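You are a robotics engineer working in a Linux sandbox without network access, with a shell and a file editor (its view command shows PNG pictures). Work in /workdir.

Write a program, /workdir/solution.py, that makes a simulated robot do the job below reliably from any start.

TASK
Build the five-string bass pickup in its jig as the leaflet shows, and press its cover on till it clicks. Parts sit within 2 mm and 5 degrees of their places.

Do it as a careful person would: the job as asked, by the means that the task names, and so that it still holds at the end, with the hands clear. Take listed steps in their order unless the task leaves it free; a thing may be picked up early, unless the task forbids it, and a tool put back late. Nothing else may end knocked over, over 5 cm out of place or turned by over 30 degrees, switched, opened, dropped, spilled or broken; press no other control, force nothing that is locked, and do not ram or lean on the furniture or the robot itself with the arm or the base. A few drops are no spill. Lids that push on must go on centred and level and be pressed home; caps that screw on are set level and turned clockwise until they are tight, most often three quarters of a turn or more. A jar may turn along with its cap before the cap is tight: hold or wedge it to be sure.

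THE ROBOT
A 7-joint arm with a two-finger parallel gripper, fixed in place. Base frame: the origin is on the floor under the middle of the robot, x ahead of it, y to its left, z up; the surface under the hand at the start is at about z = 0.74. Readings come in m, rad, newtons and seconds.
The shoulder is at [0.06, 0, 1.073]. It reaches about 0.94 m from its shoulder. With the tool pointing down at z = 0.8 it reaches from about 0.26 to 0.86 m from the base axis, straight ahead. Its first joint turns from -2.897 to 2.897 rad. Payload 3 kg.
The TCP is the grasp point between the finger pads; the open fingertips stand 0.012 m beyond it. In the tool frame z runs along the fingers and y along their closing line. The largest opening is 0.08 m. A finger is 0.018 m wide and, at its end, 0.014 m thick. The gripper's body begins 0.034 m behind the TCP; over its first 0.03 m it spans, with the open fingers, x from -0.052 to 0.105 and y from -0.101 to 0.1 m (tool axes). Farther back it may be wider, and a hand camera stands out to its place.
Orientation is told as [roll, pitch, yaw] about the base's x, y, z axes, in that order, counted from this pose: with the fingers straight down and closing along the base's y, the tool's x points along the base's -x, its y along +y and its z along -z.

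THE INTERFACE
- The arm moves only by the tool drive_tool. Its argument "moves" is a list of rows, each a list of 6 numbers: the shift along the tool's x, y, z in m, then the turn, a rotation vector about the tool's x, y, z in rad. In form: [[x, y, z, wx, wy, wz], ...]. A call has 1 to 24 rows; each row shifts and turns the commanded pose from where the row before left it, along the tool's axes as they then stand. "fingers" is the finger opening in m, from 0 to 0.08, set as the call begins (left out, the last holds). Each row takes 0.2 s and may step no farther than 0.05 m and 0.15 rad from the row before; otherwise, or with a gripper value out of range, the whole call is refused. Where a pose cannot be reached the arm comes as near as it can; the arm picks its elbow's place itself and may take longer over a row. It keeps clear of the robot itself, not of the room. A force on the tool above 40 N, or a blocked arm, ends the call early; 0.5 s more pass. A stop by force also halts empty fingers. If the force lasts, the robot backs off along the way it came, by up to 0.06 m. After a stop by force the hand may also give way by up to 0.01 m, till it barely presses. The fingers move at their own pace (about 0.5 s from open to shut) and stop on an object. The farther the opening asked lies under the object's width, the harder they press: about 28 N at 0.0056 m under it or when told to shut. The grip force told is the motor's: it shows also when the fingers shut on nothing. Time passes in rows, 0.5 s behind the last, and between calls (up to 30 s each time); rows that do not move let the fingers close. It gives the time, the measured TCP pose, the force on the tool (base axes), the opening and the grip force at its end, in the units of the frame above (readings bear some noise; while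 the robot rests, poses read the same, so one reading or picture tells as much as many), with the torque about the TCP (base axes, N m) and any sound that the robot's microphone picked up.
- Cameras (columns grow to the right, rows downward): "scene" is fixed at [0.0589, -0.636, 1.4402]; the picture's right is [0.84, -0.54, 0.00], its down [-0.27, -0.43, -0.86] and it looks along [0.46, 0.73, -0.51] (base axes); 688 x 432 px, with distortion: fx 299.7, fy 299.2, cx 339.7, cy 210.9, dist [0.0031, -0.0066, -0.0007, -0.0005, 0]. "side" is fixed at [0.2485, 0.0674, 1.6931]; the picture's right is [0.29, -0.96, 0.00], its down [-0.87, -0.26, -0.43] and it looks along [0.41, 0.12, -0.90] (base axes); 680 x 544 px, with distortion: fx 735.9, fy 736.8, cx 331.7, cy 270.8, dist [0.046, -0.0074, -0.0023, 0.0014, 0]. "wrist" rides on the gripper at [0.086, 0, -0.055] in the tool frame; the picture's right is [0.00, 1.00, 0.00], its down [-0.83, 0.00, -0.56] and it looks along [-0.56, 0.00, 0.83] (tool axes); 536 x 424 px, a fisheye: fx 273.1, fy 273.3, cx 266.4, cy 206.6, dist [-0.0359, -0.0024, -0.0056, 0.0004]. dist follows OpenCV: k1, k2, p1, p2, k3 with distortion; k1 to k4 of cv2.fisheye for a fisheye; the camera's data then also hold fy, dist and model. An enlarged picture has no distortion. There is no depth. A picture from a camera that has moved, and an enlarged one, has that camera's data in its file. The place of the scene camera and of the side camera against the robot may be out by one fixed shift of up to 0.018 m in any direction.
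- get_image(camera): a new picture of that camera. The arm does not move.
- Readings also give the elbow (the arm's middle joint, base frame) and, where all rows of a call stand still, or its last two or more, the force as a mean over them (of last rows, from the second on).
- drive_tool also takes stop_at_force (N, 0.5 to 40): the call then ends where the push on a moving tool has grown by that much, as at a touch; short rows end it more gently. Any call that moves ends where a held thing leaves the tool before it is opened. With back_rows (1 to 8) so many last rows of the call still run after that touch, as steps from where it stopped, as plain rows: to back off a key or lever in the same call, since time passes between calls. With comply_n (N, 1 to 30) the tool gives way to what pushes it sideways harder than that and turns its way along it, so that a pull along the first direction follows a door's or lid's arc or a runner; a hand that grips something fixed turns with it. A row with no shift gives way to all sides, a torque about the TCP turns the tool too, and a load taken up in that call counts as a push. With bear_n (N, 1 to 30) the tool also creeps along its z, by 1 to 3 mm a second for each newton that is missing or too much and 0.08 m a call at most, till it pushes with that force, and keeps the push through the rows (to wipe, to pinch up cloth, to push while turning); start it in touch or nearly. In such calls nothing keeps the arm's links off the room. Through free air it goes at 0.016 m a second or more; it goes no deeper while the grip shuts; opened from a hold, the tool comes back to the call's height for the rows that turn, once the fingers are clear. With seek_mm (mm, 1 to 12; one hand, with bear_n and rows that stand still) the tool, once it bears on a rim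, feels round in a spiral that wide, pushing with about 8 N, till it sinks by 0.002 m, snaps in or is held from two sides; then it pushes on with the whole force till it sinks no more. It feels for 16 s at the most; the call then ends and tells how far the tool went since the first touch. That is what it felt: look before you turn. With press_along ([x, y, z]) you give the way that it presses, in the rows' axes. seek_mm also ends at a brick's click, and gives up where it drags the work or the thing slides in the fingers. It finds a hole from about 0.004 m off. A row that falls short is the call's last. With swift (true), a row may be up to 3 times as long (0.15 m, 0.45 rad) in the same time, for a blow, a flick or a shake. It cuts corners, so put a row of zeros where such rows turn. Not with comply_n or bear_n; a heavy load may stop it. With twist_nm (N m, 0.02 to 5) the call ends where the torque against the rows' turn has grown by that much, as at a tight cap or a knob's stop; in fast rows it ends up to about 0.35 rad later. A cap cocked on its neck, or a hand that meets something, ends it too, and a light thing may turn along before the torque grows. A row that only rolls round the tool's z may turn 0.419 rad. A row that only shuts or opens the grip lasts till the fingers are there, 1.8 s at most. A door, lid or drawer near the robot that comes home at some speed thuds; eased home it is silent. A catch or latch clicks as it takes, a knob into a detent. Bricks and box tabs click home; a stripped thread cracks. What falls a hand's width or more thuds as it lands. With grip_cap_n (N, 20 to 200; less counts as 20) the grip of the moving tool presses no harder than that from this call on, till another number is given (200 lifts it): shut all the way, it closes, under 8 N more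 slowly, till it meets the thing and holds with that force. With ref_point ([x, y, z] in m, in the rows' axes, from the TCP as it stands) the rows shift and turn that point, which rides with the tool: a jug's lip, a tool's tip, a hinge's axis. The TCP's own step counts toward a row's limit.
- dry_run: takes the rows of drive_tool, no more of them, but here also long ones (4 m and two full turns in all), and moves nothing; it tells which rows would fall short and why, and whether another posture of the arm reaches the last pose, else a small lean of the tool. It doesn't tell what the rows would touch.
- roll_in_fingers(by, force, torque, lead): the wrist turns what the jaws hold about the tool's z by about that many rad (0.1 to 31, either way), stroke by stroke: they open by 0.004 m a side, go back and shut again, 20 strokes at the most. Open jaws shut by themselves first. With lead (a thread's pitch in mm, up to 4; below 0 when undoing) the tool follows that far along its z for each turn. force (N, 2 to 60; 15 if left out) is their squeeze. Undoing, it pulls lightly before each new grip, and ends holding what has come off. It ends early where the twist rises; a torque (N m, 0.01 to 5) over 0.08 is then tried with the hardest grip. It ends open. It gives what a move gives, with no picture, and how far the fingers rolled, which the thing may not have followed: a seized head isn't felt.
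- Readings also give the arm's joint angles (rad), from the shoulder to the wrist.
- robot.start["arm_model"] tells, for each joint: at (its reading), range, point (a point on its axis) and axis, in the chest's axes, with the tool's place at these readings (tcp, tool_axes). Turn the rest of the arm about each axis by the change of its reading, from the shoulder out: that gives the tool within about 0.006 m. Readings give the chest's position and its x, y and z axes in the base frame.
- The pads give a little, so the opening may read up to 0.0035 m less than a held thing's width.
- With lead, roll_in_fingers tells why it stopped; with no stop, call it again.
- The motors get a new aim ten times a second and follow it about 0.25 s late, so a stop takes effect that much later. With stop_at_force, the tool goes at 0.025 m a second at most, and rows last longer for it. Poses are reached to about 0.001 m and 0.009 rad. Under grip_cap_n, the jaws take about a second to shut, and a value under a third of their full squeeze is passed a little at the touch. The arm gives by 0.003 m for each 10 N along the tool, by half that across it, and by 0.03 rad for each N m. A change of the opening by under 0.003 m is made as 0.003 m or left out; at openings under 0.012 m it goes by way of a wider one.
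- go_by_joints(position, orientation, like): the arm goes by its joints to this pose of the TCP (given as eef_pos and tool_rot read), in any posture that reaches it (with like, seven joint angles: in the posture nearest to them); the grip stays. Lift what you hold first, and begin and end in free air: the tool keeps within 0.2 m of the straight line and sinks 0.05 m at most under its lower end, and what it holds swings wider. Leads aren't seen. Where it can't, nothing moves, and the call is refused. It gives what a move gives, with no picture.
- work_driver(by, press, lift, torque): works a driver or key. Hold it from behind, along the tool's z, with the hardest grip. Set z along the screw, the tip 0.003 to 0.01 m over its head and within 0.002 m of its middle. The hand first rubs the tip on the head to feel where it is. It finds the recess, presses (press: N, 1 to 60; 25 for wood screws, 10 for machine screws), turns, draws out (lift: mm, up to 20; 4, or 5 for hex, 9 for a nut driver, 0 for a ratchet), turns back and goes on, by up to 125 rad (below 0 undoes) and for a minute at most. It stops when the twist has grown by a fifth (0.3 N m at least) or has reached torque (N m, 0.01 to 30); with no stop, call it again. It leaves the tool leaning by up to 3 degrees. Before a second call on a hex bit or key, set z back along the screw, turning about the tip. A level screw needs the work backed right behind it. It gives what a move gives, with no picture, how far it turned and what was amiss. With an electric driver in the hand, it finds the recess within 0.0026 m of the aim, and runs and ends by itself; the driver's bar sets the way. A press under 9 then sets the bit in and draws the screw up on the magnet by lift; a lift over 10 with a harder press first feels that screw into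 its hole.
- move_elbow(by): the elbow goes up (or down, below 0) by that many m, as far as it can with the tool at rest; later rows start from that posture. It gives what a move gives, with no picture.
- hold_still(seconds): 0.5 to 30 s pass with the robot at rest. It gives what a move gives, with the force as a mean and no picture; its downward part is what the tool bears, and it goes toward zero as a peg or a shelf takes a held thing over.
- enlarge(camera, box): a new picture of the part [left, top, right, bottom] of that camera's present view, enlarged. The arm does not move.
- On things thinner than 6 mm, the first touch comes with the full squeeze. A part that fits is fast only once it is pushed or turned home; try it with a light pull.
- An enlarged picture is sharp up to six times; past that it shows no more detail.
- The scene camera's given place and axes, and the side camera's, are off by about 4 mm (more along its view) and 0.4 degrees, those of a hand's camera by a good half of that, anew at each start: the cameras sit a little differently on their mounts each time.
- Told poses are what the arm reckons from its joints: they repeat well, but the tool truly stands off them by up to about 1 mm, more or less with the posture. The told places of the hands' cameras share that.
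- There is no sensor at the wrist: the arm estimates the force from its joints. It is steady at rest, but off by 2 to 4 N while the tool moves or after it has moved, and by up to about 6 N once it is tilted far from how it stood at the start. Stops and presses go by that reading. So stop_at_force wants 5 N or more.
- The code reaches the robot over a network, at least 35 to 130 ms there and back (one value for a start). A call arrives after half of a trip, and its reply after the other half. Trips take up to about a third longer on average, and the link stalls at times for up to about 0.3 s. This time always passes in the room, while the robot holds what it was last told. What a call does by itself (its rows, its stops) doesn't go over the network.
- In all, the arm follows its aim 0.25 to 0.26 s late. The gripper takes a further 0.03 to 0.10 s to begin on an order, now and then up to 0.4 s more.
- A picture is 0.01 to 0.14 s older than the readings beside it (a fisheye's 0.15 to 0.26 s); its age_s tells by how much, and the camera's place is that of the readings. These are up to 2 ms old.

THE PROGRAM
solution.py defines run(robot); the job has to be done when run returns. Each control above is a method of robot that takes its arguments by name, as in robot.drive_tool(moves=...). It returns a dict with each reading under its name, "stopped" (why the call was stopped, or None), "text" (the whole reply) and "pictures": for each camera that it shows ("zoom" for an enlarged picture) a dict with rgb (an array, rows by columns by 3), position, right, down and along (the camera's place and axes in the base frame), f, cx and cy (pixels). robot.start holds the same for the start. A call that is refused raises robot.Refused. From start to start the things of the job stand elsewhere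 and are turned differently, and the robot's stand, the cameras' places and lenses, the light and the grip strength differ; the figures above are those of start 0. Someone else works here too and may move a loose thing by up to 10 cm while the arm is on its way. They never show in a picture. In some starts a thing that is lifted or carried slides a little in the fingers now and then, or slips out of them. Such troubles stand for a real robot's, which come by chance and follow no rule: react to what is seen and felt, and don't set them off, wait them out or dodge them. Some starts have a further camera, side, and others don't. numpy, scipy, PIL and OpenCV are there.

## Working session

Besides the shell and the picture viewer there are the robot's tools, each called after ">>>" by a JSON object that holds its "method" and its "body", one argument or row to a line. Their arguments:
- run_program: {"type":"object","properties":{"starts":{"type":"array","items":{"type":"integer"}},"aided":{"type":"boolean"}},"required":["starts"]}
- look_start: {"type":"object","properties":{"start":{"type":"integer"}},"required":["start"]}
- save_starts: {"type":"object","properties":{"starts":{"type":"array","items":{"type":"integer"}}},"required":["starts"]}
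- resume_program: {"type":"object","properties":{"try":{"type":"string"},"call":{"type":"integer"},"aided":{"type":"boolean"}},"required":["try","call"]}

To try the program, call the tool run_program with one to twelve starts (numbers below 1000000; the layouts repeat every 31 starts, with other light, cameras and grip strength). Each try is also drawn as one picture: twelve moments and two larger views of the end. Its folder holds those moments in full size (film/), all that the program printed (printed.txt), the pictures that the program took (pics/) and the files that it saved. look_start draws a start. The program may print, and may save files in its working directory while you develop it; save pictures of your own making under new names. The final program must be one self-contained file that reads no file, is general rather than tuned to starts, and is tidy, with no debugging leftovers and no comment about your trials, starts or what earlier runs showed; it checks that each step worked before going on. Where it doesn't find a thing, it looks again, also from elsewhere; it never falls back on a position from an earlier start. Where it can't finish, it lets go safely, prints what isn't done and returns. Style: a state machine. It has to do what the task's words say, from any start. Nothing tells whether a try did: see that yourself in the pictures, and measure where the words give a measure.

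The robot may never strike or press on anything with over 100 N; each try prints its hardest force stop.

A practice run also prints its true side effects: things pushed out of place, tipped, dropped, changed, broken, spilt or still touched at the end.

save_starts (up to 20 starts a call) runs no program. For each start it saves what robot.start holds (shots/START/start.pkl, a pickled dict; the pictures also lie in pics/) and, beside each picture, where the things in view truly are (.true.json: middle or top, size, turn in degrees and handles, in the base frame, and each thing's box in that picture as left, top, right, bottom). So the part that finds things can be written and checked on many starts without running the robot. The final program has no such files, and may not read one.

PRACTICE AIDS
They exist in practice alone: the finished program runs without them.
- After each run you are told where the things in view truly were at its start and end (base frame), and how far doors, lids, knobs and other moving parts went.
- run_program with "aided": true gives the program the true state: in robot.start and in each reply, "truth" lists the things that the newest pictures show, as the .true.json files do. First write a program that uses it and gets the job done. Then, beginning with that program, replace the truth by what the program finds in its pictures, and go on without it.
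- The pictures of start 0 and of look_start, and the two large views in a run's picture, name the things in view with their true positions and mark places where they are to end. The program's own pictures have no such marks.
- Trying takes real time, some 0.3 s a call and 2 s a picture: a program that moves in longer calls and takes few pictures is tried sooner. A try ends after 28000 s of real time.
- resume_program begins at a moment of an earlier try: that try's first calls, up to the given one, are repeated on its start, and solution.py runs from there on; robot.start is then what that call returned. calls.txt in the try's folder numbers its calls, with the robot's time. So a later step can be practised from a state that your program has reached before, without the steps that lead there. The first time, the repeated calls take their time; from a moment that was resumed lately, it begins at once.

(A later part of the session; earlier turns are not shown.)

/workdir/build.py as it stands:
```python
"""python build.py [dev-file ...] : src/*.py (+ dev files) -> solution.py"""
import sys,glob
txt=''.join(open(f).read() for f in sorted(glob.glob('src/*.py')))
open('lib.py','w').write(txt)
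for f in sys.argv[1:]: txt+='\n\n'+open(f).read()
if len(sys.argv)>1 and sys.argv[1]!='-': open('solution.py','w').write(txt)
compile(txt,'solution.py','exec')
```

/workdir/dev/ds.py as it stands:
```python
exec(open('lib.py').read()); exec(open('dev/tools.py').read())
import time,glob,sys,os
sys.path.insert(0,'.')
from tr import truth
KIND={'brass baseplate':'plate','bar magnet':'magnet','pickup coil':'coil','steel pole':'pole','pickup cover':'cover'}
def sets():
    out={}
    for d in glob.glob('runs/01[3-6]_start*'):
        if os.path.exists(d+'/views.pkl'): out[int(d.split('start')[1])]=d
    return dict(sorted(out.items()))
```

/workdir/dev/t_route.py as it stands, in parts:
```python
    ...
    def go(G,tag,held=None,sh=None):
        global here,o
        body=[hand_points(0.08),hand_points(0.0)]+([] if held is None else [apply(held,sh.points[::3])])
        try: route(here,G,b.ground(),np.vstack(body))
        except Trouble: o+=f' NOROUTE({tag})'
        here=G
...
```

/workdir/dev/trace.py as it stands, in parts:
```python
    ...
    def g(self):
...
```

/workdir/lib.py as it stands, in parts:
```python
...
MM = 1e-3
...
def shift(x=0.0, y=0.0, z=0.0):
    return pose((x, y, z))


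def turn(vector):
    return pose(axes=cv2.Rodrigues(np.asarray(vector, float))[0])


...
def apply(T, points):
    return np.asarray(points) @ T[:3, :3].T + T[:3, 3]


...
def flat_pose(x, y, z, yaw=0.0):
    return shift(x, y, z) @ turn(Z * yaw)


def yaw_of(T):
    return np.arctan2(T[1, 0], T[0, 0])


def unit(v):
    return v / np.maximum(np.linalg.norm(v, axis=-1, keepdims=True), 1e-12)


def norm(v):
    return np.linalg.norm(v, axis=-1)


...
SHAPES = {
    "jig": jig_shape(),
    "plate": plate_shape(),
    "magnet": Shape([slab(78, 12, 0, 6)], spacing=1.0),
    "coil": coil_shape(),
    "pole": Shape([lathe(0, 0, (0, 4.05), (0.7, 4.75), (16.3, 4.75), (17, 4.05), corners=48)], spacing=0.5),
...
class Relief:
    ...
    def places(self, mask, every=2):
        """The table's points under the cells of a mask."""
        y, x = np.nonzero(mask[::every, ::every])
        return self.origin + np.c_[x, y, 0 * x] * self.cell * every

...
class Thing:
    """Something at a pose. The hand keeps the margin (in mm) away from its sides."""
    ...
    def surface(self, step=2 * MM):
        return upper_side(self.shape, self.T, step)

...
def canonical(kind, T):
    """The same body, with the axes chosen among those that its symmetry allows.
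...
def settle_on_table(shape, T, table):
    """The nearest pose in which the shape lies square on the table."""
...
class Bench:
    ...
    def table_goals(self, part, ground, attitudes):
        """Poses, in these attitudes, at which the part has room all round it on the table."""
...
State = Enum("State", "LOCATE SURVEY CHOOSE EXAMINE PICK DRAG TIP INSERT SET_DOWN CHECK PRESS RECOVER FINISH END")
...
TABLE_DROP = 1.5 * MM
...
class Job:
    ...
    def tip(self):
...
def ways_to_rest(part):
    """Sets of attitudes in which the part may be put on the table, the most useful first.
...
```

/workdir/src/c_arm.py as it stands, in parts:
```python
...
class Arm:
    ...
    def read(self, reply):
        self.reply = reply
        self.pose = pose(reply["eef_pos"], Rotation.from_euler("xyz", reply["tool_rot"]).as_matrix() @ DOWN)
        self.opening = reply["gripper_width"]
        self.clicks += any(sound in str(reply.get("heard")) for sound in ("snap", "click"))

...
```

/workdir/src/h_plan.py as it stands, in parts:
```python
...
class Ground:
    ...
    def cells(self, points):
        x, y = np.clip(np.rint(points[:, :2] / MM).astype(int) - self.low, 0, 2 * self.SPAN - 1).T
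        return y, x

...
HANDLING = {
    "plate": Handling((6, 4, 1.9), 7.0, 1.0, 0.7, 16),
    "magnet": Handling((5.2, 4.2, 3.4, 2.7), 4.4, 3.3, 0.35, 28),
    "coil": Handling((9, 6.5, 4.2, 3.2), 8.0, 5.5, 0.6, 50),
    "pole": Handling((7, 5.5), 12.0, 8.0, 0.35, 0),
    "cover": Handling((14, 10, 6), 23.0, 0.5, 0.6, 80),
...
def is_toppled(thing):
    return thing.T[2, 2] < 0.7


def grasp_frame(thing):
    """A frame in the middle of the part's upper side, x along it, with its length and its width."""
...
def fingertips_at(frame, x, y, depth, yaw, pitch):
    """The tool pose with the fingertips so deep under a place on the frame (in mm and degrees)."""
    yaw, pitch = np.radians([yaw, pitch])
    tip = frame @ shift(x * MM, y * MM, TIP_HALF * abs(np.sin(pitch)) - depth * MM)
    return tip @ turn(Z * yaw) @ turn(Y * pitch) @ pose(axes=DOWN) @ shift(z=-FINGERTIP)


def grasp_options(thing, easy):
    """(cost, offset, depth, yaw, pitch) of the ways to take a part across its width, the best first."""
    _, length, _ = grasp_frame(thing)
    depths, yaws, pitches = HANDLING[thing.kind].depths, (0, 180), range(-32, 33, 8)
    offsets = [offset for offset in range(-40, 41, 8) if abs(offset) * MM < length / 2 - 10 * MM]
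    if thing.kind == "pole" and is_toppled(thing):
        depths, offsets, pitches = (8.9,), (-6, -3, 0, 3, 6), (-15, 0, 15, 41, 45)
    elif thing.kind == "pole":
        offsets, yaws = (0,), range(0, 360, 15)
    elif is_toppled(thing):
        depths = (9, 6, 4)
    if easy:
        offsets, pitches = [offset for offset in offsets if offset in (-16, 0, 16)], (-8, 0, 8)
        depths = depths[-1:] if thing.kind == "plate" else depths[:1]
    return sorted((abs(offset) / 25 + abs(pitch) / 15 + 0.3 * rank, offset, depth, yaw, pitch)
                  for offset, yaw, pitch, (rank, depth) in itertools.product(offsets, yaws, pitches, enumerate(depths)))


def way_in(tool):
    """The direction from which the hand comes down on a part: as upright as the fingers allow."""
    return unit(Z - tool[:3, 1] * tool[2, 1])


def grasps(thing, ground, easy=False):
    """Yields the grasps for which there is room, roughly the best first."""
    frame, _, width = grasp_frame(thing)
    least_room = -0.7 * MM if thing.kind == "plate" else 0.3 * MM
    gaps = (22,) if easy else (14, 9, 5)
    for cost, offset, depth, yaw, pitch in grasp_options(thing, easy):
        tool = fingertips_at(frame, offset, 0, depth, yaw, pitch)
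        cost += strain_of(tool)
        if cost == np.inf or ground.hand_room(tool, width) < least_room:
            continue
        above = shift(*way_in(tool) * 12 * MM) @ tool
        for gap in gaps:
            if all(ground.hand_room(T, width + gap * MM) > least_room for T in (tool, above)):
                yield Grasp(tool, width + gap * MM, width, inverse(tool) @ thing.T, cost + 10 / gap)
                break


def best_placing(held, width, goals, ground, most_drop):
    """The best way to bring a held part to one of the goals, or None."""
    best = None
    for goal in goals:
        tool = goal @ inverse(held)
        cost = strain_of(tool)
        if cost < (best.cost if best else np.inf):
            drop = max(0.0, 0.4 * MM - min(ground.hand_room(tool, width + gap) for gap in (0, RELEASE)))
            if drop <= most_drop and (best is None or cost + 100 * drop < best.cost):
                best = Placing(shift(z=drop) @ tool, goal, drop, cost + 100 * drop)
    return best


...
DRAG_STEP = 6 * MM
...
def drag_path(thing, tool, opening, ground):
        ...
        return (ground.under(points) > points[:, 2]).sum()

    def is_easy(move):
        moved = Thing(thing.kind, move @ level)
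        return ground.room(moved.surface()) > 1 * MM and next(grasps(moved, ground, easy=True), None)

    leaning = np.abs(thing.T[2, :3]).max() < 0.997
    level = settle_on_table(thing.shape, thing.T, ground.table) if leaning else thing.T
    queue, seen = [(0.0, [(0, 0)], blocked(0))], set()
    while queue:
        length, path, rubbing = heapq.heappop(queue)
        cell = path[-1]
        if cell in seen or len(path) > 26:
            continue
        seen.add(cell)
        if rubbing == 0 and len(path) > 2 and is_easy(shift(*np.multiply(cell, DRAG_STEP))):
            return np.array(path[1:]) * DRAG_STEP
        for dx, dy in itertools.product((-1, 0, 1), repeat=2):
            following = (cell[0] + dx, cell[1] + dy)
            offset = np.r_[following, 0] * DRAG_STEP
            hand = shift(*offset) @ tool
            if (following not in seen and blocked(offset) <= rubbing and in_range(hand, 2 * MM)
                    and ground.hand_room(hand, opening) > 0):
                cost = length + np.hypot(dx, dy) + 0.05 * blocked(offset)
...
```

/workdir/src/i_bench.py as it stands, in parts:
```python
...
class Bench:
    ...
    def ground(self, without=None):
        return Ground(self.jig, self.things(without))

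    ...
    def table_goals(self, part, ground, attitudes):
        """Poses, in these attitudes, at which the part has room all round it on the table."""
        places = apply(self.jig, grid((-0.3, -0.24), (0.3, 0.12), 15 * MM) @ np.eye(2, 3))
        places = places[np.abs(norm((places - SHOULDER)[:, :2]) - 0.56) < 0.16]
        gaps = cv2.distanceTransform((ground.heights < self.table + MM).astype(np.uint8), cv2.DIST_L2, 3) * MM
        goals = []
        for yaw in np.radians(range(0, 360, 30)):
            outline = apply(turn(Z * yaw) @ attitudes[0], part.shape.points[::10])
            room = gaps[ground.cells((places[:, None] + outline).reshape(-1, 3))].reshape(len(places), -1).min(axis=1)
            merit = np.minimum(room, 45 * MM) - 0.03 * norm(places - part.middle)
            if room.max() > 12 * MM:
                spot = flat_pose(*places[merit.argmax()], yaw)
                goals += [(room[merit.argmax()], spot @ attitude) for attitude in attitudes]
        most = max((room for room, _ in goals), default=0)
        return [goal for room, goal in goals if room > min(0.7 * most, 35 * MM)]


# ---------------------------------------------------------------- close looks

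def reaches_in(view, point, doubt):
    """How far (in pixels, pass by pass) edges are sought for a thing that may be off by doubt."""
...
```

```bash
cd /workdir && cat src/g_things.py dev/trace.py dev/tools.py dev/t_lie.py dev/t_route.py dev/show.py
```

```text
# ---------------------------------------------------------------- finding the things on the table

class Thing:
    """Something at a pose. The hand keeps the margin (in mm) away from its sides."""

    def __init__(self, kind, T, agreement=1.0, margin=2, on_table=False, built=False):
        self.kind, self.shape, self.T = kind, SHAPES[kind], T
        self.agreement, self.margin, self.on_table, self.built = agreement, margin, on_table, built
        self.middle = apply(T, self.shape.middle)
        self.corners = apply(T, self.shape.corners)
        self.close_views = []

    @cached_property
    def height_map(self):
        """The first cell and the heights of its upper side, in cells of a millimetre."""
        low = np.floor(self.corners.min(axis=0)[:2] / MM).astype(int) - self.margin - 1
        high = np.ceil(self.corners.max(axis=0)[:2] / MM).astype(int) + self.margin + 1
        heights = self.shape.top(self.T, grid(low, high, 1) * MM).reshape(high[::-1] - low[::-1] + 1)
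        disc = cv2.getStructuringElement(cv2.MORPH_ELLIPSE, (2 * self.margin + 1,) * 2)
        return low, cv2.dilate(heights.astype(np.float32), disc)

    def surface(self, step=2 * MM):
        return upper_side(self.shape, self.T, step)

    def overlap(self, other):
        """The share of this thing's upper side that lies inside or under the other."""
        points = self.surface()
        return (other.shape.top(other.T, points[:, :2]) > points[:, 2] - self.shape.high[2] / 2).mean()

    def bears(self, other):
        """Whether the other thing lies over this one."""
        points = self.surface()
        return (other.shape.top(other.T, points[:, :2]) > points[:, 2] + 2 * MM).sum() >= 4


# The ways in which each kind shows from above: its warmth (log red over blue) and lightness against
# the table, the share of its upper side that has this colour, and its attitudes (lift in mm, pitch
# and roll in degrees).
Look = namedtuple("Look", "warmth lightness share attitudes")
FLAT = [(0, 0, 0), (7, 0, 0), (14, 0, 0)]
LOOKS = {
    "tray": [Look((0.5, 1.3), (-1.3, 0.0), 0.4, FLAT[:1])],
    "holder": [Look((0.5, 1.3), (-1.3, 0.0), 0.4, FLAT[:1])],
    "plate": [Look((0.9, 2.5), (-1.0, 1.2), 0.4, FLAT + [(0, 10, 0), (0, -10, 0), (0, 0, 16), (0, 0, -16)])],
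    "cover": [Look((0.15, 0.6), (-2.0, 0.0), 0.5, FLAT + [(0, 10, 0), (0, -10, 0)])],
    "coil": [Look((0.25, 0.9), (0.1, 1.5), 0.4, FLAT + [(0, 13, 0), (0, -13, 0), (3, 0, 20), (3, 0, -20)]),
             Look((1.1, 2.6), (-1.1, 0.6), 0.4, [(0, 0, 90), (7, 0, 90), (0, 10, 90), (0, -10, 90)])],
    "magnet": [Look((0.17, 0.42), (-1.0, 0.1), 0.6,
                    FLAT + [(0, 0, 90)] + [(0, pitch, 0) for pitch in (-25, -13, 13, 25)])],
    "pole": [Look((0.05, 0.7), (0.0, 1.5), 0.45, FLAT),
             Look((0.1, 0.7), (-0.5, 1.5), 0.6, [(lift, 90, 0) for lift in (0, 7, 14)])],
}
LEAST_AGREEMENT = {"tray": 0.35, "holder": 0.4, "plate": 0.4, "cover": 0.45, "coil": 0.48, "magnet": 0.5, "pole": 0.42}
LEAFLET_SLOPE = np.radians(62)


def gap_between(a, b):
    return norm(a.surface(5 * MM)[:, None, :2] - b.surface(5 * MM)[:, :2]).min()


def blockers_of(things):
    return [(thing.shape, thing.T) for thing in things]


def table_tone(views):
    return np.median(np.vstack([view.tones[::8, ::8].reshape(-1, 3) for view in views]), axis=0)


def looks_like(look, tones):
    """Which tones (counted from the table's) suit the look."""
    warmth, lightness = tones[..., 0] - tones[..., 2], tones.mean(axis=-1)
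    return ((look.warmth[0] < warmth) & (warmth < look.warmth[1])
            & (look.lightness[0] < lightness) & (lightness < look.lightness[1]))


def views_of(views, point, count=4):
    """The views that show a point best."""
    offsets = [np.abs(view.project(point) / view.size - 0.5).max() for view in views]
    return [views[i] for i in np.argsort(offsets)[:count] if offsets[i] < 0.5]


def canonical(kind, T):
    """The same body, with the axes chosen among those that its symmetry allows.

    z points up; for a thing on its side y does, and for a lying pole y is level."""
    shape, axes = SHAPES[kind], T[:3, :3]
    if kind == "pole":
        axis = axes[:, 2] * (1 if axes[2, 2] >= 0 else -1)
        level = unit(np.cross(axis, X if axis[2] > 0.99 else Z))
        axes = np.c_[np.cross(level, axis), level, axis]
    elif kind in ("coil", "magnet") and axes[2, 1] + axes[2, 2] < 0:
        axes = axes * [1, -1, -1]
    return pose(apply(T, shape.middle), axes) @ shift(*-shape.middle)


def settle_on_table(shape, T, table):
    """The nearest pose in which the shape lies square on the table."""
    face = np.abs(T[2, :3]).argmax()
    up = T[:3, face] * np.sign(T[2, face])
    level = turn(unit(np.cross(up, Z)) * np.arccos(min(up[2], 1))) @ pose(axes=T[:3, :3])
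    level = shift(*apply(T, shape.middle) - apply(level, shape.middle)) @ level
    return shift(z=table - apply(level, shape.corners)[:, 2].min()) @ level


def fit_thing(kind, guess, views, table, others, reaches=(5, 3, 2)):
    """Fits a thing freely, but takes it to lie square on the table if that suits the views nearly as well."""
    shape, blockers = SHAPES[kind], blockers_of(others)
    tilt = 0.15 if abs(guess[2, 2]) < 0.9 else 0.01
    turns = np.array([tilt, tilt, 0.001] if kind == "pole" else [0.15, 0.05, 0.05])
    T, agreement = fit(shape, guess, views, np.r_[[3 * MM] * 3, turns], reaches, blockers)
    T = canonical(kind, T)
    square = settle_on_table(shape, T, table)
    if norm(apply(square, shape.corners) - apply(T, shape.corners)).max() < 10 * MM:
        upright = np.abs(square[2, :3])
        firm = np.r_[(3 - 2.7 * upright) * MM, 0.001 + turns * upright]
        square, square_agreement = fit(shape, square, views, firm, reaches, blockers)
        propped = heights_of(others, apply(T, shape.points)[:, :2], table).max() > table
        if square_agreement > (0.95 if propped else 0.75) * agreement:
            return Thing(kind, settle_on_table(shape, square, table), square_agreement, on_table=True)
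    return Thing(kind, T, agreement)


def find_leaflet(views, jig):
    """The leaflet, which leans back behind the jig: found by the bright edge at its foot."""
    strip = apply(jig, [(x, y, 0) for x in (-0.45, 0.45) for y in (0.1, 0.4)])
    relief = Relief(views, strip.min(axis=0), strip.max(axis=0), jig[2, 3], levels=1)
    lightness = np.clip((relief.tones - table_tone(views)).mean(axis=-1), 0, 0.6)
    places = apply(jig, grid((-0.18, 0.15), (0.18, 0.34), 2 * MM) @ np.eye(2, 3))
    foot = np.linspace(-0.21, 0.21, 85)[:, None] * X
    ends = np.outer([1, -1], np.linspace(0.213, 0.24, 10)).reshape(-1, 1) * X + 2 * MM * Y
    best, leaflet = 0.2, None
    for yaw in yaw_of(jig) + np.radians(np.arange(-12, 12.1, 0.5)):
        bands = [apply(turn(Z * yaw), foot + Y * side * MM) for side in (-5, -2, 2, 5)]
        scores = [-0.5, -0.5, 0.5, 0.5] @ np.array([relief.gather(lightness, b, places).mean(axis=1) for b in bands])
        scores -= 0.15 * relief.gather(lightness, apply(turn(Z * yaw), ends), places).mean(axis=1)
        if scores.max() > best:
            best = scores.max()
            leaflet = Thing("leaflet", flat_pose(*places[scores.argmax()], yaw) @ turn(X * LEAFLET_SLOPE), margin=6)
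    return leaflet


def heights_of(things, places, table):
    """The height of what is uppermost over each place (x, y)."""
    heights = np.full(len(places), table)
    for thing in things:
        corners = thing.corners[:, :2]
        near = ((places >= corners.min(axis=0)) & (places <= corners.max(axis=0))).all(axis=1)
        if near.any():
            heights[near] = np.maximum(heights[near], thing.shape.top(thing.T, places[near]))
    return heights


def supported(thing, known, table):
    """Whether the thing comes down to the table or to a known thing; it may lie on a thin unknown one."""
    corners = thing.corners
    lowest = corners[:, 2].min()
    below = heights_of(known, thing.surface()[:, :2], table).max()
    return table - 4 * MM < lowest < below + (4 if thing.kind == "pole" else 13) * MM


def colour_share(thing, look, views, tone, others):
    """The share of the thing's upper side, as far as it shows, that has the look's colour."""
    points = thing.surface(1 * MM if thing.kind == "pole" else 3 * MM)
    tones = []
    for view in views:
        pixels = view.project(points)
        columns, rows = pixels[view.inside(pixels) & ~view.hidden(points, blockers_of(others))].astype(int).T
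        tones.append(view.tones[rows, columns] - tone)
    return looks_like(look, np.vstack(tones)).sum() / max(sum(map(len, tones)), len(points) / 2)


def guesses_of(kind, look, relief, tone, known, region):
    """Poses at which a thing with this look may lie, the likeliest first."""
    shape = SHAPES[kind]
    places = relief.places(np.ones(relief.size[::-1], bool), 1)[:, :2]
    floor = heights_of(known, places, relief.table).reshape(relief.size[::-1]) - relief.table
    levels = np.arange(len(relief.seen))[:, None, None] * relief.LEVEL
    suits = looks_like(look, relief.tones - tone) & (relief.seen > 0.5) & ((levels > floor + 3 * MM) | (floor < MM))
    attitudes = [resting(shape, *attitude) for attitude in look.attitudes]
    if kind in SEATS:
        tops = {round(seat[2, 3] / MM) + SIDES[thing.kind] for thing in known if thing.built for seat in SEATS[thing.kind]}
        attitudes += [shift(z=top * MM) @ attitudes[0] for top in tops | {22}]
    if kind == "pole":
        suits &= levels < cv2.dilate(floor, np.ones((5, 5))) + apply(attitudes[0], shape.corners)[:, 2].max() + 3 * MM
    mask = cv2.blur(suits[1:].any(axis=0).astype(np.float32), (5, 5) if kind == "pole" else (9, 9)) > 0.3
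    places = relief.places(mask & region(places).reshape(mask.shape), 1 if kind == "pole" else 2)
    if kind != "pole":
        yaws, turns = range(0, 180, 4), [0.15, 0.08, 0.03] if len(attitudes) > 1 else [0, 0, 0.03]
    else:
        yaws, turns = ([0], [0, 0, 0]) if look.attitudes is FLAT else (range(0, 180, 15), [0.15, 0.05, 0])
    for guess in scan(relief, shape, attitudes, places, np.radians(yaws), 8 * MM, suits):
        yield climb(relief, shape, guess, np.array([0.003, 0.002, 0.003, *turns]))


def find_things(kind, wanted, relief, tone, known, region):
    """Up to so many things of a kind, besides the known ones."""
    found = []
    for look in LOOKS[kind]:
        others = known + found
        guesses = guesses_of(kind, look, relief, tone, others, region)
        for guess in itertools.islice(guesses, 12 + 3 * wanted if len(found) < wanted else 0):
            views = views_of(relief.views, apply(guess, SHAPES[kind].middle))
            if not views:
                continue
            thing = fit_thing(kind, guess, views, relief.table, others)
            views = views_of(relief.views, thing.middle)
            if (views and thing.agreement > LEAST_AGREEMENT[kind] and supported(thing, known, relief.table)
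                    and colour_share(thing, look, views, tone, others) > look.share
                    and all(thing.overlap(other) < 0.5 for other in known)):
                found = best_apart(found + [thing], relief.views)
    return found[:wanted]


def best_apart(things, views):
    """The things by falling merit, without those that are another reading of a better one."""
    def same(a, b):
        view = views_of(views, a.middle, 1)[0]
        hulls = [cv2.convexHull(view.project(thing.corners).astype(np.float32)) for thing in (a, b)]
        return cv2.intersectConvexConvex(*hulls)[0] > 0.45 * min(map(cv2.contourArea, hulls))

    kept = []
    for thing in sorted(things, key=lambda thing: -thing.agreement - 0.15 * thing.on_table):
        if not any(same(thing, other) for other in kept):
            kept.append(thing)
    return kept
import time as _t, traceback as _tb, sys as _sys
_LOGF=open('log.txt','w',buffering=1)
def L(*a): print(*a,file=_LOGF)
_JOB=[None]; _CALLS=[0]
def _wrap_state(name):
    f=getattr(Job,name)
    def g(self):
        _JOB[0]=self; t0=_t.process_time()
        L(f'== {name} call{_CALLS[0]} t{self.arm.reply["clock"]:.0f}', (self.plan.part.kind if self.plan else ''))
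        try: r=f(self)
        except Trouble as e:
            L('   TROUBLE',e); print(f'T[{name} c{_CALLS[0]}] {str(e)[:70]}'); raise
        except Exception as e:
            L(_tb.format_exc()); print('EXC',name,repr(e)[:200]); _dump(); raise
        b=self.bench
        if name=='locate': L('   jig',pstr(b.jig),'mount',dstr(self.eye.told_mount,self.eye.mount))
        if name=='survey':
            for t in b.stands+b.leaflet+b.loose: L('   ',t.kind,t.middle*1e3,f'{t.agreement:.2f}',t.on_table,'toppled' if is_toppled(t) else '')
        if name=='choose' and self.plan and r is not State.FINISH:
            p=self.plan; L('   ',p.state.name,p.then,p.part.kind,p.part.middle*1e3,f'{_t.process_time()-t0:.1f}s')
            if p.state is State.PICK: L('    held',pstr(p.way.held@pose(axes=DOWN)),'open',round(p.way.opening*1e3))
        if name in('drag','tip','set_down','press'): print(f'{name}({self.plan.part.kind})',end=' ')
        if name=='finish': _dump(); print(f'calls {_CALLS[0]} clock {self.arm.reply["clock"]:.0f} clicks {self.arm.clicks}')
        return r
    setattr(Job,name,g)
for _s in State:
    if _s is not State.END: _wrap_state(_s.name.lower())
def _dump():
    j=_JOB[0]
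    if j and j.bench: _pk.dump(dict(jig=j.bench.jig,told=j.eye.told_mount,mount=j.eye.mount),open('cal.pkl','wb'))
_vinit2=View.__init__
def _vi2(self,picture,eye,opening):
    _vinit2(self,picture,eye,opening); _LOG[-1]=None; _CALLS[0]+=1
    p=dict(picture); p['rgb']=cv2.imencode('.jpg',picture['rgb'],[cv2.IMWRITE_JPEG_QUALITY,97])[1]
    _pk.dump((p,opening,eye.told_mount,eye.mount),open(f'v{self.n:03d}.pkl','wb'))
View.__init__=_vi2
_read=Arm.read
def _rd(self,reply):
    _read(self,reply); _CALLS[0]+=1
    extra={k:v for k,v in reply.items() if k not in ('pictures','text','stopped','eef_pos','tool_rot','wrist_force','ft_torque','gripper_width','finger_force','clock') and 'joint' not in k and 'chest' not in k and 'elbow' not in k and k not in('arm_model','mean force','stops so far') and not (k.startswith('stopped in') and 'as was asked' in str(v))}
    if extra or 'click' in reply.get('text','') or 'thud' in reply.get('text',''): L('      EXTRA',str(extra)[:200],reply['wrist_force'],self.pose[:3,3]*1e3)
Arm.read=_rd
_feel=Arm.feel
def _fl(self,goal,step=1*MM,force=6):
    r=_feel(self,goal,step,force); L('      feel',force,r,'left',(goal-self.pose)[:3,3]*1e3,'F',np.array(self.reply['wrist_force'])); return r
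Arm.feel=_fl
_fing=Arm.fingers
def _fg(self,opening):
    _fing(self,opening); L(f'      fingers {opening*1e3:.1f} -> {self.opening*1e3:.1f} z {self.pose[2,3]*1e3:.1f} grip {self.reply["finger_force"]}')
Arm.fingers=_fg
_bf=best_fit
def best_fit(kind,guess,views,spread,doubt,blockers,steps=((0,)*6,),enough=0.7):
    T,q=_bf(kind,guess,views,spread,doubt,blockers,steps,enough)
    L(f'      fit {kind} v{[v.n for v in views]} {dstr(guess,T)} {q:.2f}')
    for v in views[-1:]: _pk.dump((kind,guess,T,v.tool,[(k,B) for sh,B in blockers for k in SHAPES if SHAPES[k] is sh]),open(f'v{v.n:03d}.pkl','ab'))
    return T,q
_sa=seen_again
def seen_again(part,views,bench):
    t=_sa(part,views,bench); view=views[-1]; L(f'      seen {part.kind} v{view.n} {(t.middle-part.middle)*1e3} {t.agreement:.2f} {t.on_table} tilt {np.degrees(np.arccos(min(1,t.T[2,2]))):.1f}')
    _pk.dump((part.kind,part.T,t.T,view.tool,[]),open(f'v{view.n:03d}.pkl','ab')); return t
_centre=Job.centre
def _ce(self,target):
    c=_CALLS[0]; _centre(self,target); L(f'      centred in {_CALLS[0]-c}:',dstr(target,self.arm.pose@self.held)); self._target=target
Job.centre=_ce
_lg=Job.let_go
def _lg2(self):
    if self.held is not None and hasattr(self,'_target'): L('      let go at',dstr(shift(z=-(HANDLING[self.plan.part.kind].entry+3)*MM)@self._target,self.arm.pose@self.held))
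    _lg(self)
Job.let_go=_lg2
MOST_SETBACKS=7
MOST_STEPS=190
import pickle as _pk
np.set_printoptions(precision=2,suppress=True,linewidth=200)
def draw(view, items, scale=1.5, gamma=0.6, blockers=()):
    im=cv2.resize((255*(view.rgb[...,::-1]/255)**gamma).astype(np.uint8),None,fx=scale,fy=scale,interpolation=cv2.INTER_CUBIC)
    cols=[(0,255,0),(0,0,255),(255,0,255),(0,255,255),(255,255,0),(255,128,0)]
    for k,(sh,T) in enumerate(items):
        i=sh.visible(apply(inverse(T),view.camera[:3,3])); P=apply(T,sh.points[i])
        if sh is not view.hand: P=P[~view.hidden(P,[it for j,it in enumerate(items) if j!=k and it[0] is not view.hand])]
        for u in view.project(P):
            x,y=((u+0.5)*scale-0.5).round().astype(int)
            if 0<=x<im.shape[1] and 0<=y<im.shape[0]: im[y,x]=cols[k%6]
    return im
def pstr(T):
    return f"{T[:3,3]*1e3} rot {Rotation.from_matrix(T[:3,:3]).as_euler('xyz',degrees=True)}"
def dstr(A,B):
    d=difference(A,B); return f"{d[:3]*1e3} {np.degrees(d[3:])}"
_LOG=[]
_vinit=View.__init__
def _vi(self,picture,eye,opening):
    _vinit(self,picture,eye,opening); self.picture=picture; self.opening=opening; self.n=len(_LOG); _LOG.append(self)
View.__init__=_vi
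def save_views(extra=None):
    if _LOG:
        e=_LOG[0].eye
        _pk.dump(dict(told=e.told_mount,mount=e.mount,views=[(v.picture,v.opening) for v in _LOG],extra=extra),open('views.pkl','wb'))
def load_views(d):
    D=_pk.load(open(d+'/views.pkl','rb'))
    class E: pass
    e=E(); e.told_mount=D['told']; e.mount=D['mount']; _LOG.clear()
    return e,[View(p,e,o) for p,o in D['views']],D['extra']
exec(open('dev/ds.py').read())
rng=np.random.default_rng(1); res=Counter()
for s in range(0,31,2):
    K=[Thing(k,canonical(k,T),margin=6 if k=='leaflet' else 2) for k,T in _pk.load(open(f'v/known{s}.pkl','rb'))]
    for rep in range(4):
        b=Bench(K[0].T); b.leaflet=K[1:2]; b.stands=K[2:4]; poles=[t for t in K if t.kind=='pole']; b.loose=[t for t in K if t.kind=='cover']
        for k in ('plate','magnet','coil'):
            for i in range(len(SEATS[k])): b.build(k,i)
        for tr in range(50):
            p=poles[rng.integers(len(poles))].middle+rng.normal(size=3)*0.015
            t=Thing('pole',canonical('pole',flat_pose(*p[:2],b.table,rng.uniform(0,6.3))@resting(SHAPES['pole'],pitch=90)),on_table=True)
            if b.ground().room(t.surface())>0.005: break
        b.loose.append(t); o=''; t0=time.time()
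        for it in range(5):
            for q in b.loose: q.close_views=[1]
            p=next(plans(b,[t],[]),None)
            if p is None: o+=f' NOPLAN@{apply(inverse(b.jig),t.middle)[:2]*1e3} r{norm((t.middle-SHOULDER)[:2]):.2f}'; break
            if p.state is not State.PICK: o+=' '+p.state.name; break
            if p.then is State.INSERT: o+=' insert'; break
            q=p.part; b.loose.remove(q); G=b.ground(); g=p.way
            pl=next(filter(None,(best_placing(g.held,g.width,b.table_goals(q,G,a),G,TABLE_DROP) for a in ways_to_rest(q))))
            n=Thing(q.kind,canonical(q.kind,settle_on_table(q.shape,pl.goal,b.table)),on_table=True); b.loose.append(n)
            o+=f' {q.kind}:'+('lie' if is_toppled(n) else f'stand{np.degrees(np.arccos(abs(pl.goal[2,2]))):.0f}')
            if q is t: t=n
        res[o]+=1
        if time.time()-t0>8: print('slow',s,o,time.time()-t0)
for k,v in res.most_common(): print(v,k)
exec(open('dev/ds.py').read())
D=sets()
for s in range(31):
    if len(sys.argv)>1 and str(s) not in sys.argv[1:]: continue
    K=[Thing(k,canonical(k,T),margin=6 if k=='leaflet' else 2) for k,T in _pk.load(open(f'v/known{s}.pkl','rb'))]
    e=_pk.load(open(D[62+s]+'/views.pkl','rb')); eye=Eye.__new__(Eye); eye.mount=e['mount']
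    for i,t in enumerate(K):
        if i>3 and abs(t.corners[:,2].min()-K[0].T[2,3])<1.5e-3 and np.abs(t.T[2,:3]).max()>0.999: K[i]=Thing(t.kind,settle_on_table(t.shape,t.T,K[0].T[2,3]))
    b=Bench(K[0].T); b.leaflet=K[1:2]; b.stands=K[2:4]; b.loose=K[4:]
    for t in b.loose: t.on_table=abs(t.corners[:,2].min()-b.table)<1e-3 and np.abs(t.T[2,:3]).max()>0.999
    stands=list(survey_stands(eye,b.jig,SURVEYS[0][0])); here=stands[-1]; o=f'{s}:'; t0=time.time()
    def go(G,tag,held=None,sh=None):
        global here,o
        body=[hand_points(0.08),hand_points(0.0)]+([] if held is None else [apply(held,sh.points[::3])])
        try: route(here,G,b.ground(),np.vstack(body))
        except Trouble: o+=f' NOROUTE({tag})'
        here=G
    for t in b.loose: t.close_views=[1]
    for it in range(30):
        for t in b.loose: t.close_views=[1]
        kind=b.next_kind()
        if not kind: break
        w=[t for t in b.loose if t.kind==kind]
        p=next(plans(b,w,[]),None)
        if p is None: o+=f' NOPLAN({kind})'; b.loose.remove(w[0]) if w else 0; b.build(kind,b.free_seats(kind)[0]); continue
        t=p.part; v=next(vantages(eye,t.middle,b.ground(),(0,45,-45,90,-90,180)),None)
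        if v is None: o+=f' NOVANT({t.kind})'
        else: go(v,'vant '+t.kind)
        if p.state is State.PICK:
            g=p.way; go(shift(z=0.02)@g.tool,'pick '+t.kind); b.loose.remove(t)
            if p.then is State.INSERT:
                pl=best_placing(g.held,g.width,b.seat_goals(kind),b.ground(),0.01); go(shift(z=0.02)@pl.tool,'ins '+kind,g.held,t.shape); b.build(kind,b.free_seats(kind)[0])
                for tw in ((-40, 0, -80), (110, 70, 150)):
                    v=next(vantages(eye,b.frame.middle,b.ground(),tw),None)
                    if v is None: o+=' NOCHECK'
                    else: go(v,'check')
            else:
                G=b.ground(); pl=best_placing(g.held,g.width,b.table_goals(t,G),G,table_drop(t)); o+=f' drop{pl.drop*1e3:.1f}'; go(shift(z=0.025)@pl.tool,'set '+kind,g.held,t.shape)
                b.loose.append(Thing(t.kind,canonical(t.kind,flat_pose(*pl.goal[:2,3],b.table,yaw_of(pl.goal))),on_table=True)); o+=f' stage({t.kind})'
        elif p.state is State.DRAG:
            go(shift(z=0.025)@p.way[0],'drag'); b.loose.remove(t); b.loose.append(Thing(t.kind,shift(*p.way[2][-1])@(t.T if t.on_table else settle_on_table(t.shape,t.T,b.table)),on_table=True)); o+=f' drag({t.kind},{len(p.way[2])})'
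    print(o,f'{time.time()-t0:.0f}s',flush=True)
"""python dev/show.py rundir n [n...] -> v/a.png"""
exec(open('lib.py').read()); exec(open('dev/tools.py').read())
import sys
def load(d,n):
    f=open(f'{d}/v{int(n):03d}.pkl','rb'); p,op,told,mount=_pk.load(f); p['rgb']=cv2.imdecode(p['rgb'],1)
    class E: pass
    e=E(); e.told_mount=told; e.mount=mount; v=View(p,e,op); fits=[]
    while True:
        try: fits.append(_pk.load(f))
        except EOFError: break
    return v,fits
if __name__=='__main__':
    ims=[]
    for n in sys.argv[2:]:
        plain=n.endswith('p'); v,fits=load(sys.argv[1],n.rstrip('p'))
        if fits: v.tool=fits[-1][3]
        im=draw(v,[] if plain else [(SHAPES[k],T) for k,g,T,_,_ in fits],scale=1.0 if len(sys.argv)>4 else 1.4)
        cv2.putText(im,n,(5,20),0,0.7,(255,255,255),2); ims.append(im)
    H=max(i.shape[0] for i in ims); W=max(i.shape[1] for i in ims); c=min(len(ims),2 if len(ims)<5 else 3)
    out=np.zeros((H*-(-len(ims)//c),W*c,3),np.uint8)
    for k,i in enumerate(ims): out[k//c*H:k//c*H+i.shape[0],k%c*W:k%c*W+i.shape[1]]=i
    cv2.imwrite('v/a.png',out)
```

```bash
cd /workdir && python - <<'EOF'
import re
p='src/h_plan.py'; s=open(p).read()
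old=s[s.index("def grasp_options(thing, easy):"):s.index("def way_in(tool):")]
new='''def grasp_options(thing, easy):
    """(cost, width, x, y, depth, yaw, pitch) of the ways to take a part, the best first."""
    _, length, width = grasp_frame(thing)
    depths, yaws = HANDLING[thing.kind].depths, (0, 180)
    pitches = (-8, 0, 8) if easy else range(-32, 33, 8)
    offsets = [x for x in ((-16, 0, 16) if easy else range(-40, 41, 8)) if abs(x) * MM < length / 2 - 10 * MM]
    lying_pole = thing.kind == "pole" and is_toppled(thing)
    if lying_pole:
        depths, offsets, pitches = (8.9, 7.2), (-6, -3, 0, 3, 6), (45,) if easy else (*pitches, 41, 45)
    elif thing.kind == "pole":
        offsets, yaws = (0,), range(0, 360, 15)
    elif is_toppled(thing):
        depths = (9, 6, 4)
    if easy:
        depths = depths[-1:] if thing.kind == "plate" else depths[:1]
    ways = [(abs(x) / 25, width, x, 0, yaw) for x in offsets for yaw in yaws]
    if lying_pole and not easy:
        ways += [(0.5 + abs(y) / 10, length, 0, y, yaw) for y in (0, -3, 3, -6, 6) for yaw in (90, 270)]
    return sorted((cost + abs(pitch) / 15 + 0.3 * rank, span, x, y, depth, yaw, pitch)
                  for (cost, span, x, y, yaw), pitch, (rank, depth) in itertools.product(ways, pitches, enumerate(depths)))


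'''
s=s.replace(old,new)
s=s.replace('''    frame, _, width = grasp_frame(thing)
    least_room''','''    frame = grasp_frame(thing)[0]
    least_room''')
s=s.replace('''    for cost, offset, depth, yaw, pitch in grasp_options(thing, easy):
        tool = fingertips_at(frame, offset, 0, depth, yaw, pitch)''','''    for cost, width, *place in grasp_options(thing, easy):
        tool = fingertips_at(frame, *place)''')
s=s.replace('''def best_placing(''','''def is_easy(kind, T, ground):
    """Whether a part that comes to rest at this pose has ample room to be taken."""
    thing = Thing(kind, canonical(kind, settle_on_table(SHAPES[kind], T, ground.table)))
    return ground.room(thing.surface()) > 1 * MM and any(grasps(thing, ground, easy=True))


def best_placing(''')
old=s[s.index("    def is_easy(move):"):s.index("    queue, seen = [(0.0")]
s=s.replace(old,'')
s=s.replace("is_easy(shift(*np.multiply(cell, DRAG_STEP))):","is_easy(thing.kind, shift(*np.multiply(cell, DRAG_STEP)) @ thing.T, ground):")
open(p,'w').write(s)
p='src/i_bench.py'; s=open(p).read()
old=s[s.index("        goals = []\n        for yaw in np.radians(range(0, 360, 30)):"):s.index("\n\n# ---------------------------------------------------------------- close looks")]
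new='''        ample = (120 if part.kind == "pole" else 45) * MM
        goals = []
        for yaw in np.radians(range(0, 360, 30)):
            outline = apply(turn(Z * yaw) @ attitudes[0], part.shape.points[::10])
            room = gaps[ground.cells((places[:, None] + outline).reshape(-1, 3))].reshape(len(places), -1).min(axis=1)
            best = np.argmax(np.minimum(room, ample) - 0.03 * norm(places - part.middle))
            spot = flat_pose(*places[best], yaw)
            if is_easy(part.kind, spot @ attitudes[0], ground):
                goals += [(room[best], spot @ attitude) for attitude in attitudes]
        most = max((room for room, _ in goals), default=0)
        return [goal for room, goal in goals if room > min(0.7 * most, 35 * MM)]
'''
s=s.replace(old,new)
open(p,'w').write(s)
EOF
python build.py - && time python dev/t_lie.py
```

```text
Traceback (most recent call last):
  File "/workdir/build.py", line 5, in <module>
    for f in sys.argv[1:]: txt+='\n\n'+open(f).read()
                                       ~~~~^^^
FileNotFoundError: [Errno 2] No such file or directory: '-'
```

```bash
cd /workdir && python build.py && time python dev/t_lie.py
```

```text
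36  pole:lie pole:stand13 insert
25  pole:stand13 insert
2  pole:stand17 insert
1  NOPLAN@[107.55 -24.49] r0.64
real	3m47.169s
user	3m55.973s
sys	0m0.843s
```

```bash
cd /workdir && python - <<'EOF'
p='dev/t_route.py'; s=open(p).read()
s=s.replace("pl=best_placing(g.held,g.width,b.table_goals(t,G),G,table_drop(t));","pl=next(filter(None,(best_placing(g.held,g.width,b.table_goals(t,G,a),G,TABLE_DROP) for a in ways_to_rest(t))));")
s=s.replace("Thing(t.kind,canonical(t.kind,flat_pose(*pl.goal[:2,3],b.table,yaw_of(pl.goal))),on_table=True)","Thing(t.kind,canonical(t.kind,settle_on_table(t.shape,pl.goal,b.table)),on_table=True)")
s=s.replace("        elif p.state is State.DRAG:","""        elif p.state is State.TIP:
            tl=p.way[0]; go(shift(z=0.018)@tl[0],'tip'); b.loose.remove(t); d=unit((tl[-1]-tl[0])[:3,3]*[1,1,0])*(0.017 if t.kind=='coil' else 0.009)
            b.loose.append(Thing(t.kind,flat_pose(*(t.middle+d)[:2],b.table,yaw_of(t.T)),on_table=True)); o+=f' tip({t.kind})'
        elif p.state is State.DRAG:""")
open(p,'w').write(s)
EOF
(python dev/t_route.py $(seq 0 2 30) > v/r0.txt 2>&1 &) ; timeout 560 python dev/t_route.py $(seq 1 2 29) > v/r1.txt 2>&1; sleep 10; cat v/r0.txt v/r1.txt | sort -n
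```

```text
0: 5s
1: drag(magnet,2) drag(coil,7) drag(cover,2) 7s
2: drag(coil,11) 6s
3: 5s
4: drag(magnet,4) 6s
5: 6s
6: drag(coil,5) 6s
7: 5s
8: 5s
9: tip(coil) 5s
10: 5s
11: 5s
12: drag(magnet,24) 8s
13: drag(magnet,3) 6s
14: NOPLAN(pole) 5s
15: 5s
16: drag(cover,7) 6s
17: 5s
18: drag(cover,4) 5s
19: drag(magnet,8) tip(coil) 6s
20: drag(coil,3) 6s
21: drag(magnet,4) drop0.0 stage(coil) tip(coil) 6s
22: drag(cover,15) 7s
23: 5s
24: 4s
25: drop0.0 stage(magnet) drag(plate,9) drop0.0 stage(magnet) tip(magnet) 7s
26: 5s
27: drop0.0 stage(magnet) 5s
28: drag(plate,2) 6s
29: 5s
30: 5s
```

```bash
cd /workdir && python build.py dev/tools.py dev/trace.py
```

```text
(no output)
```

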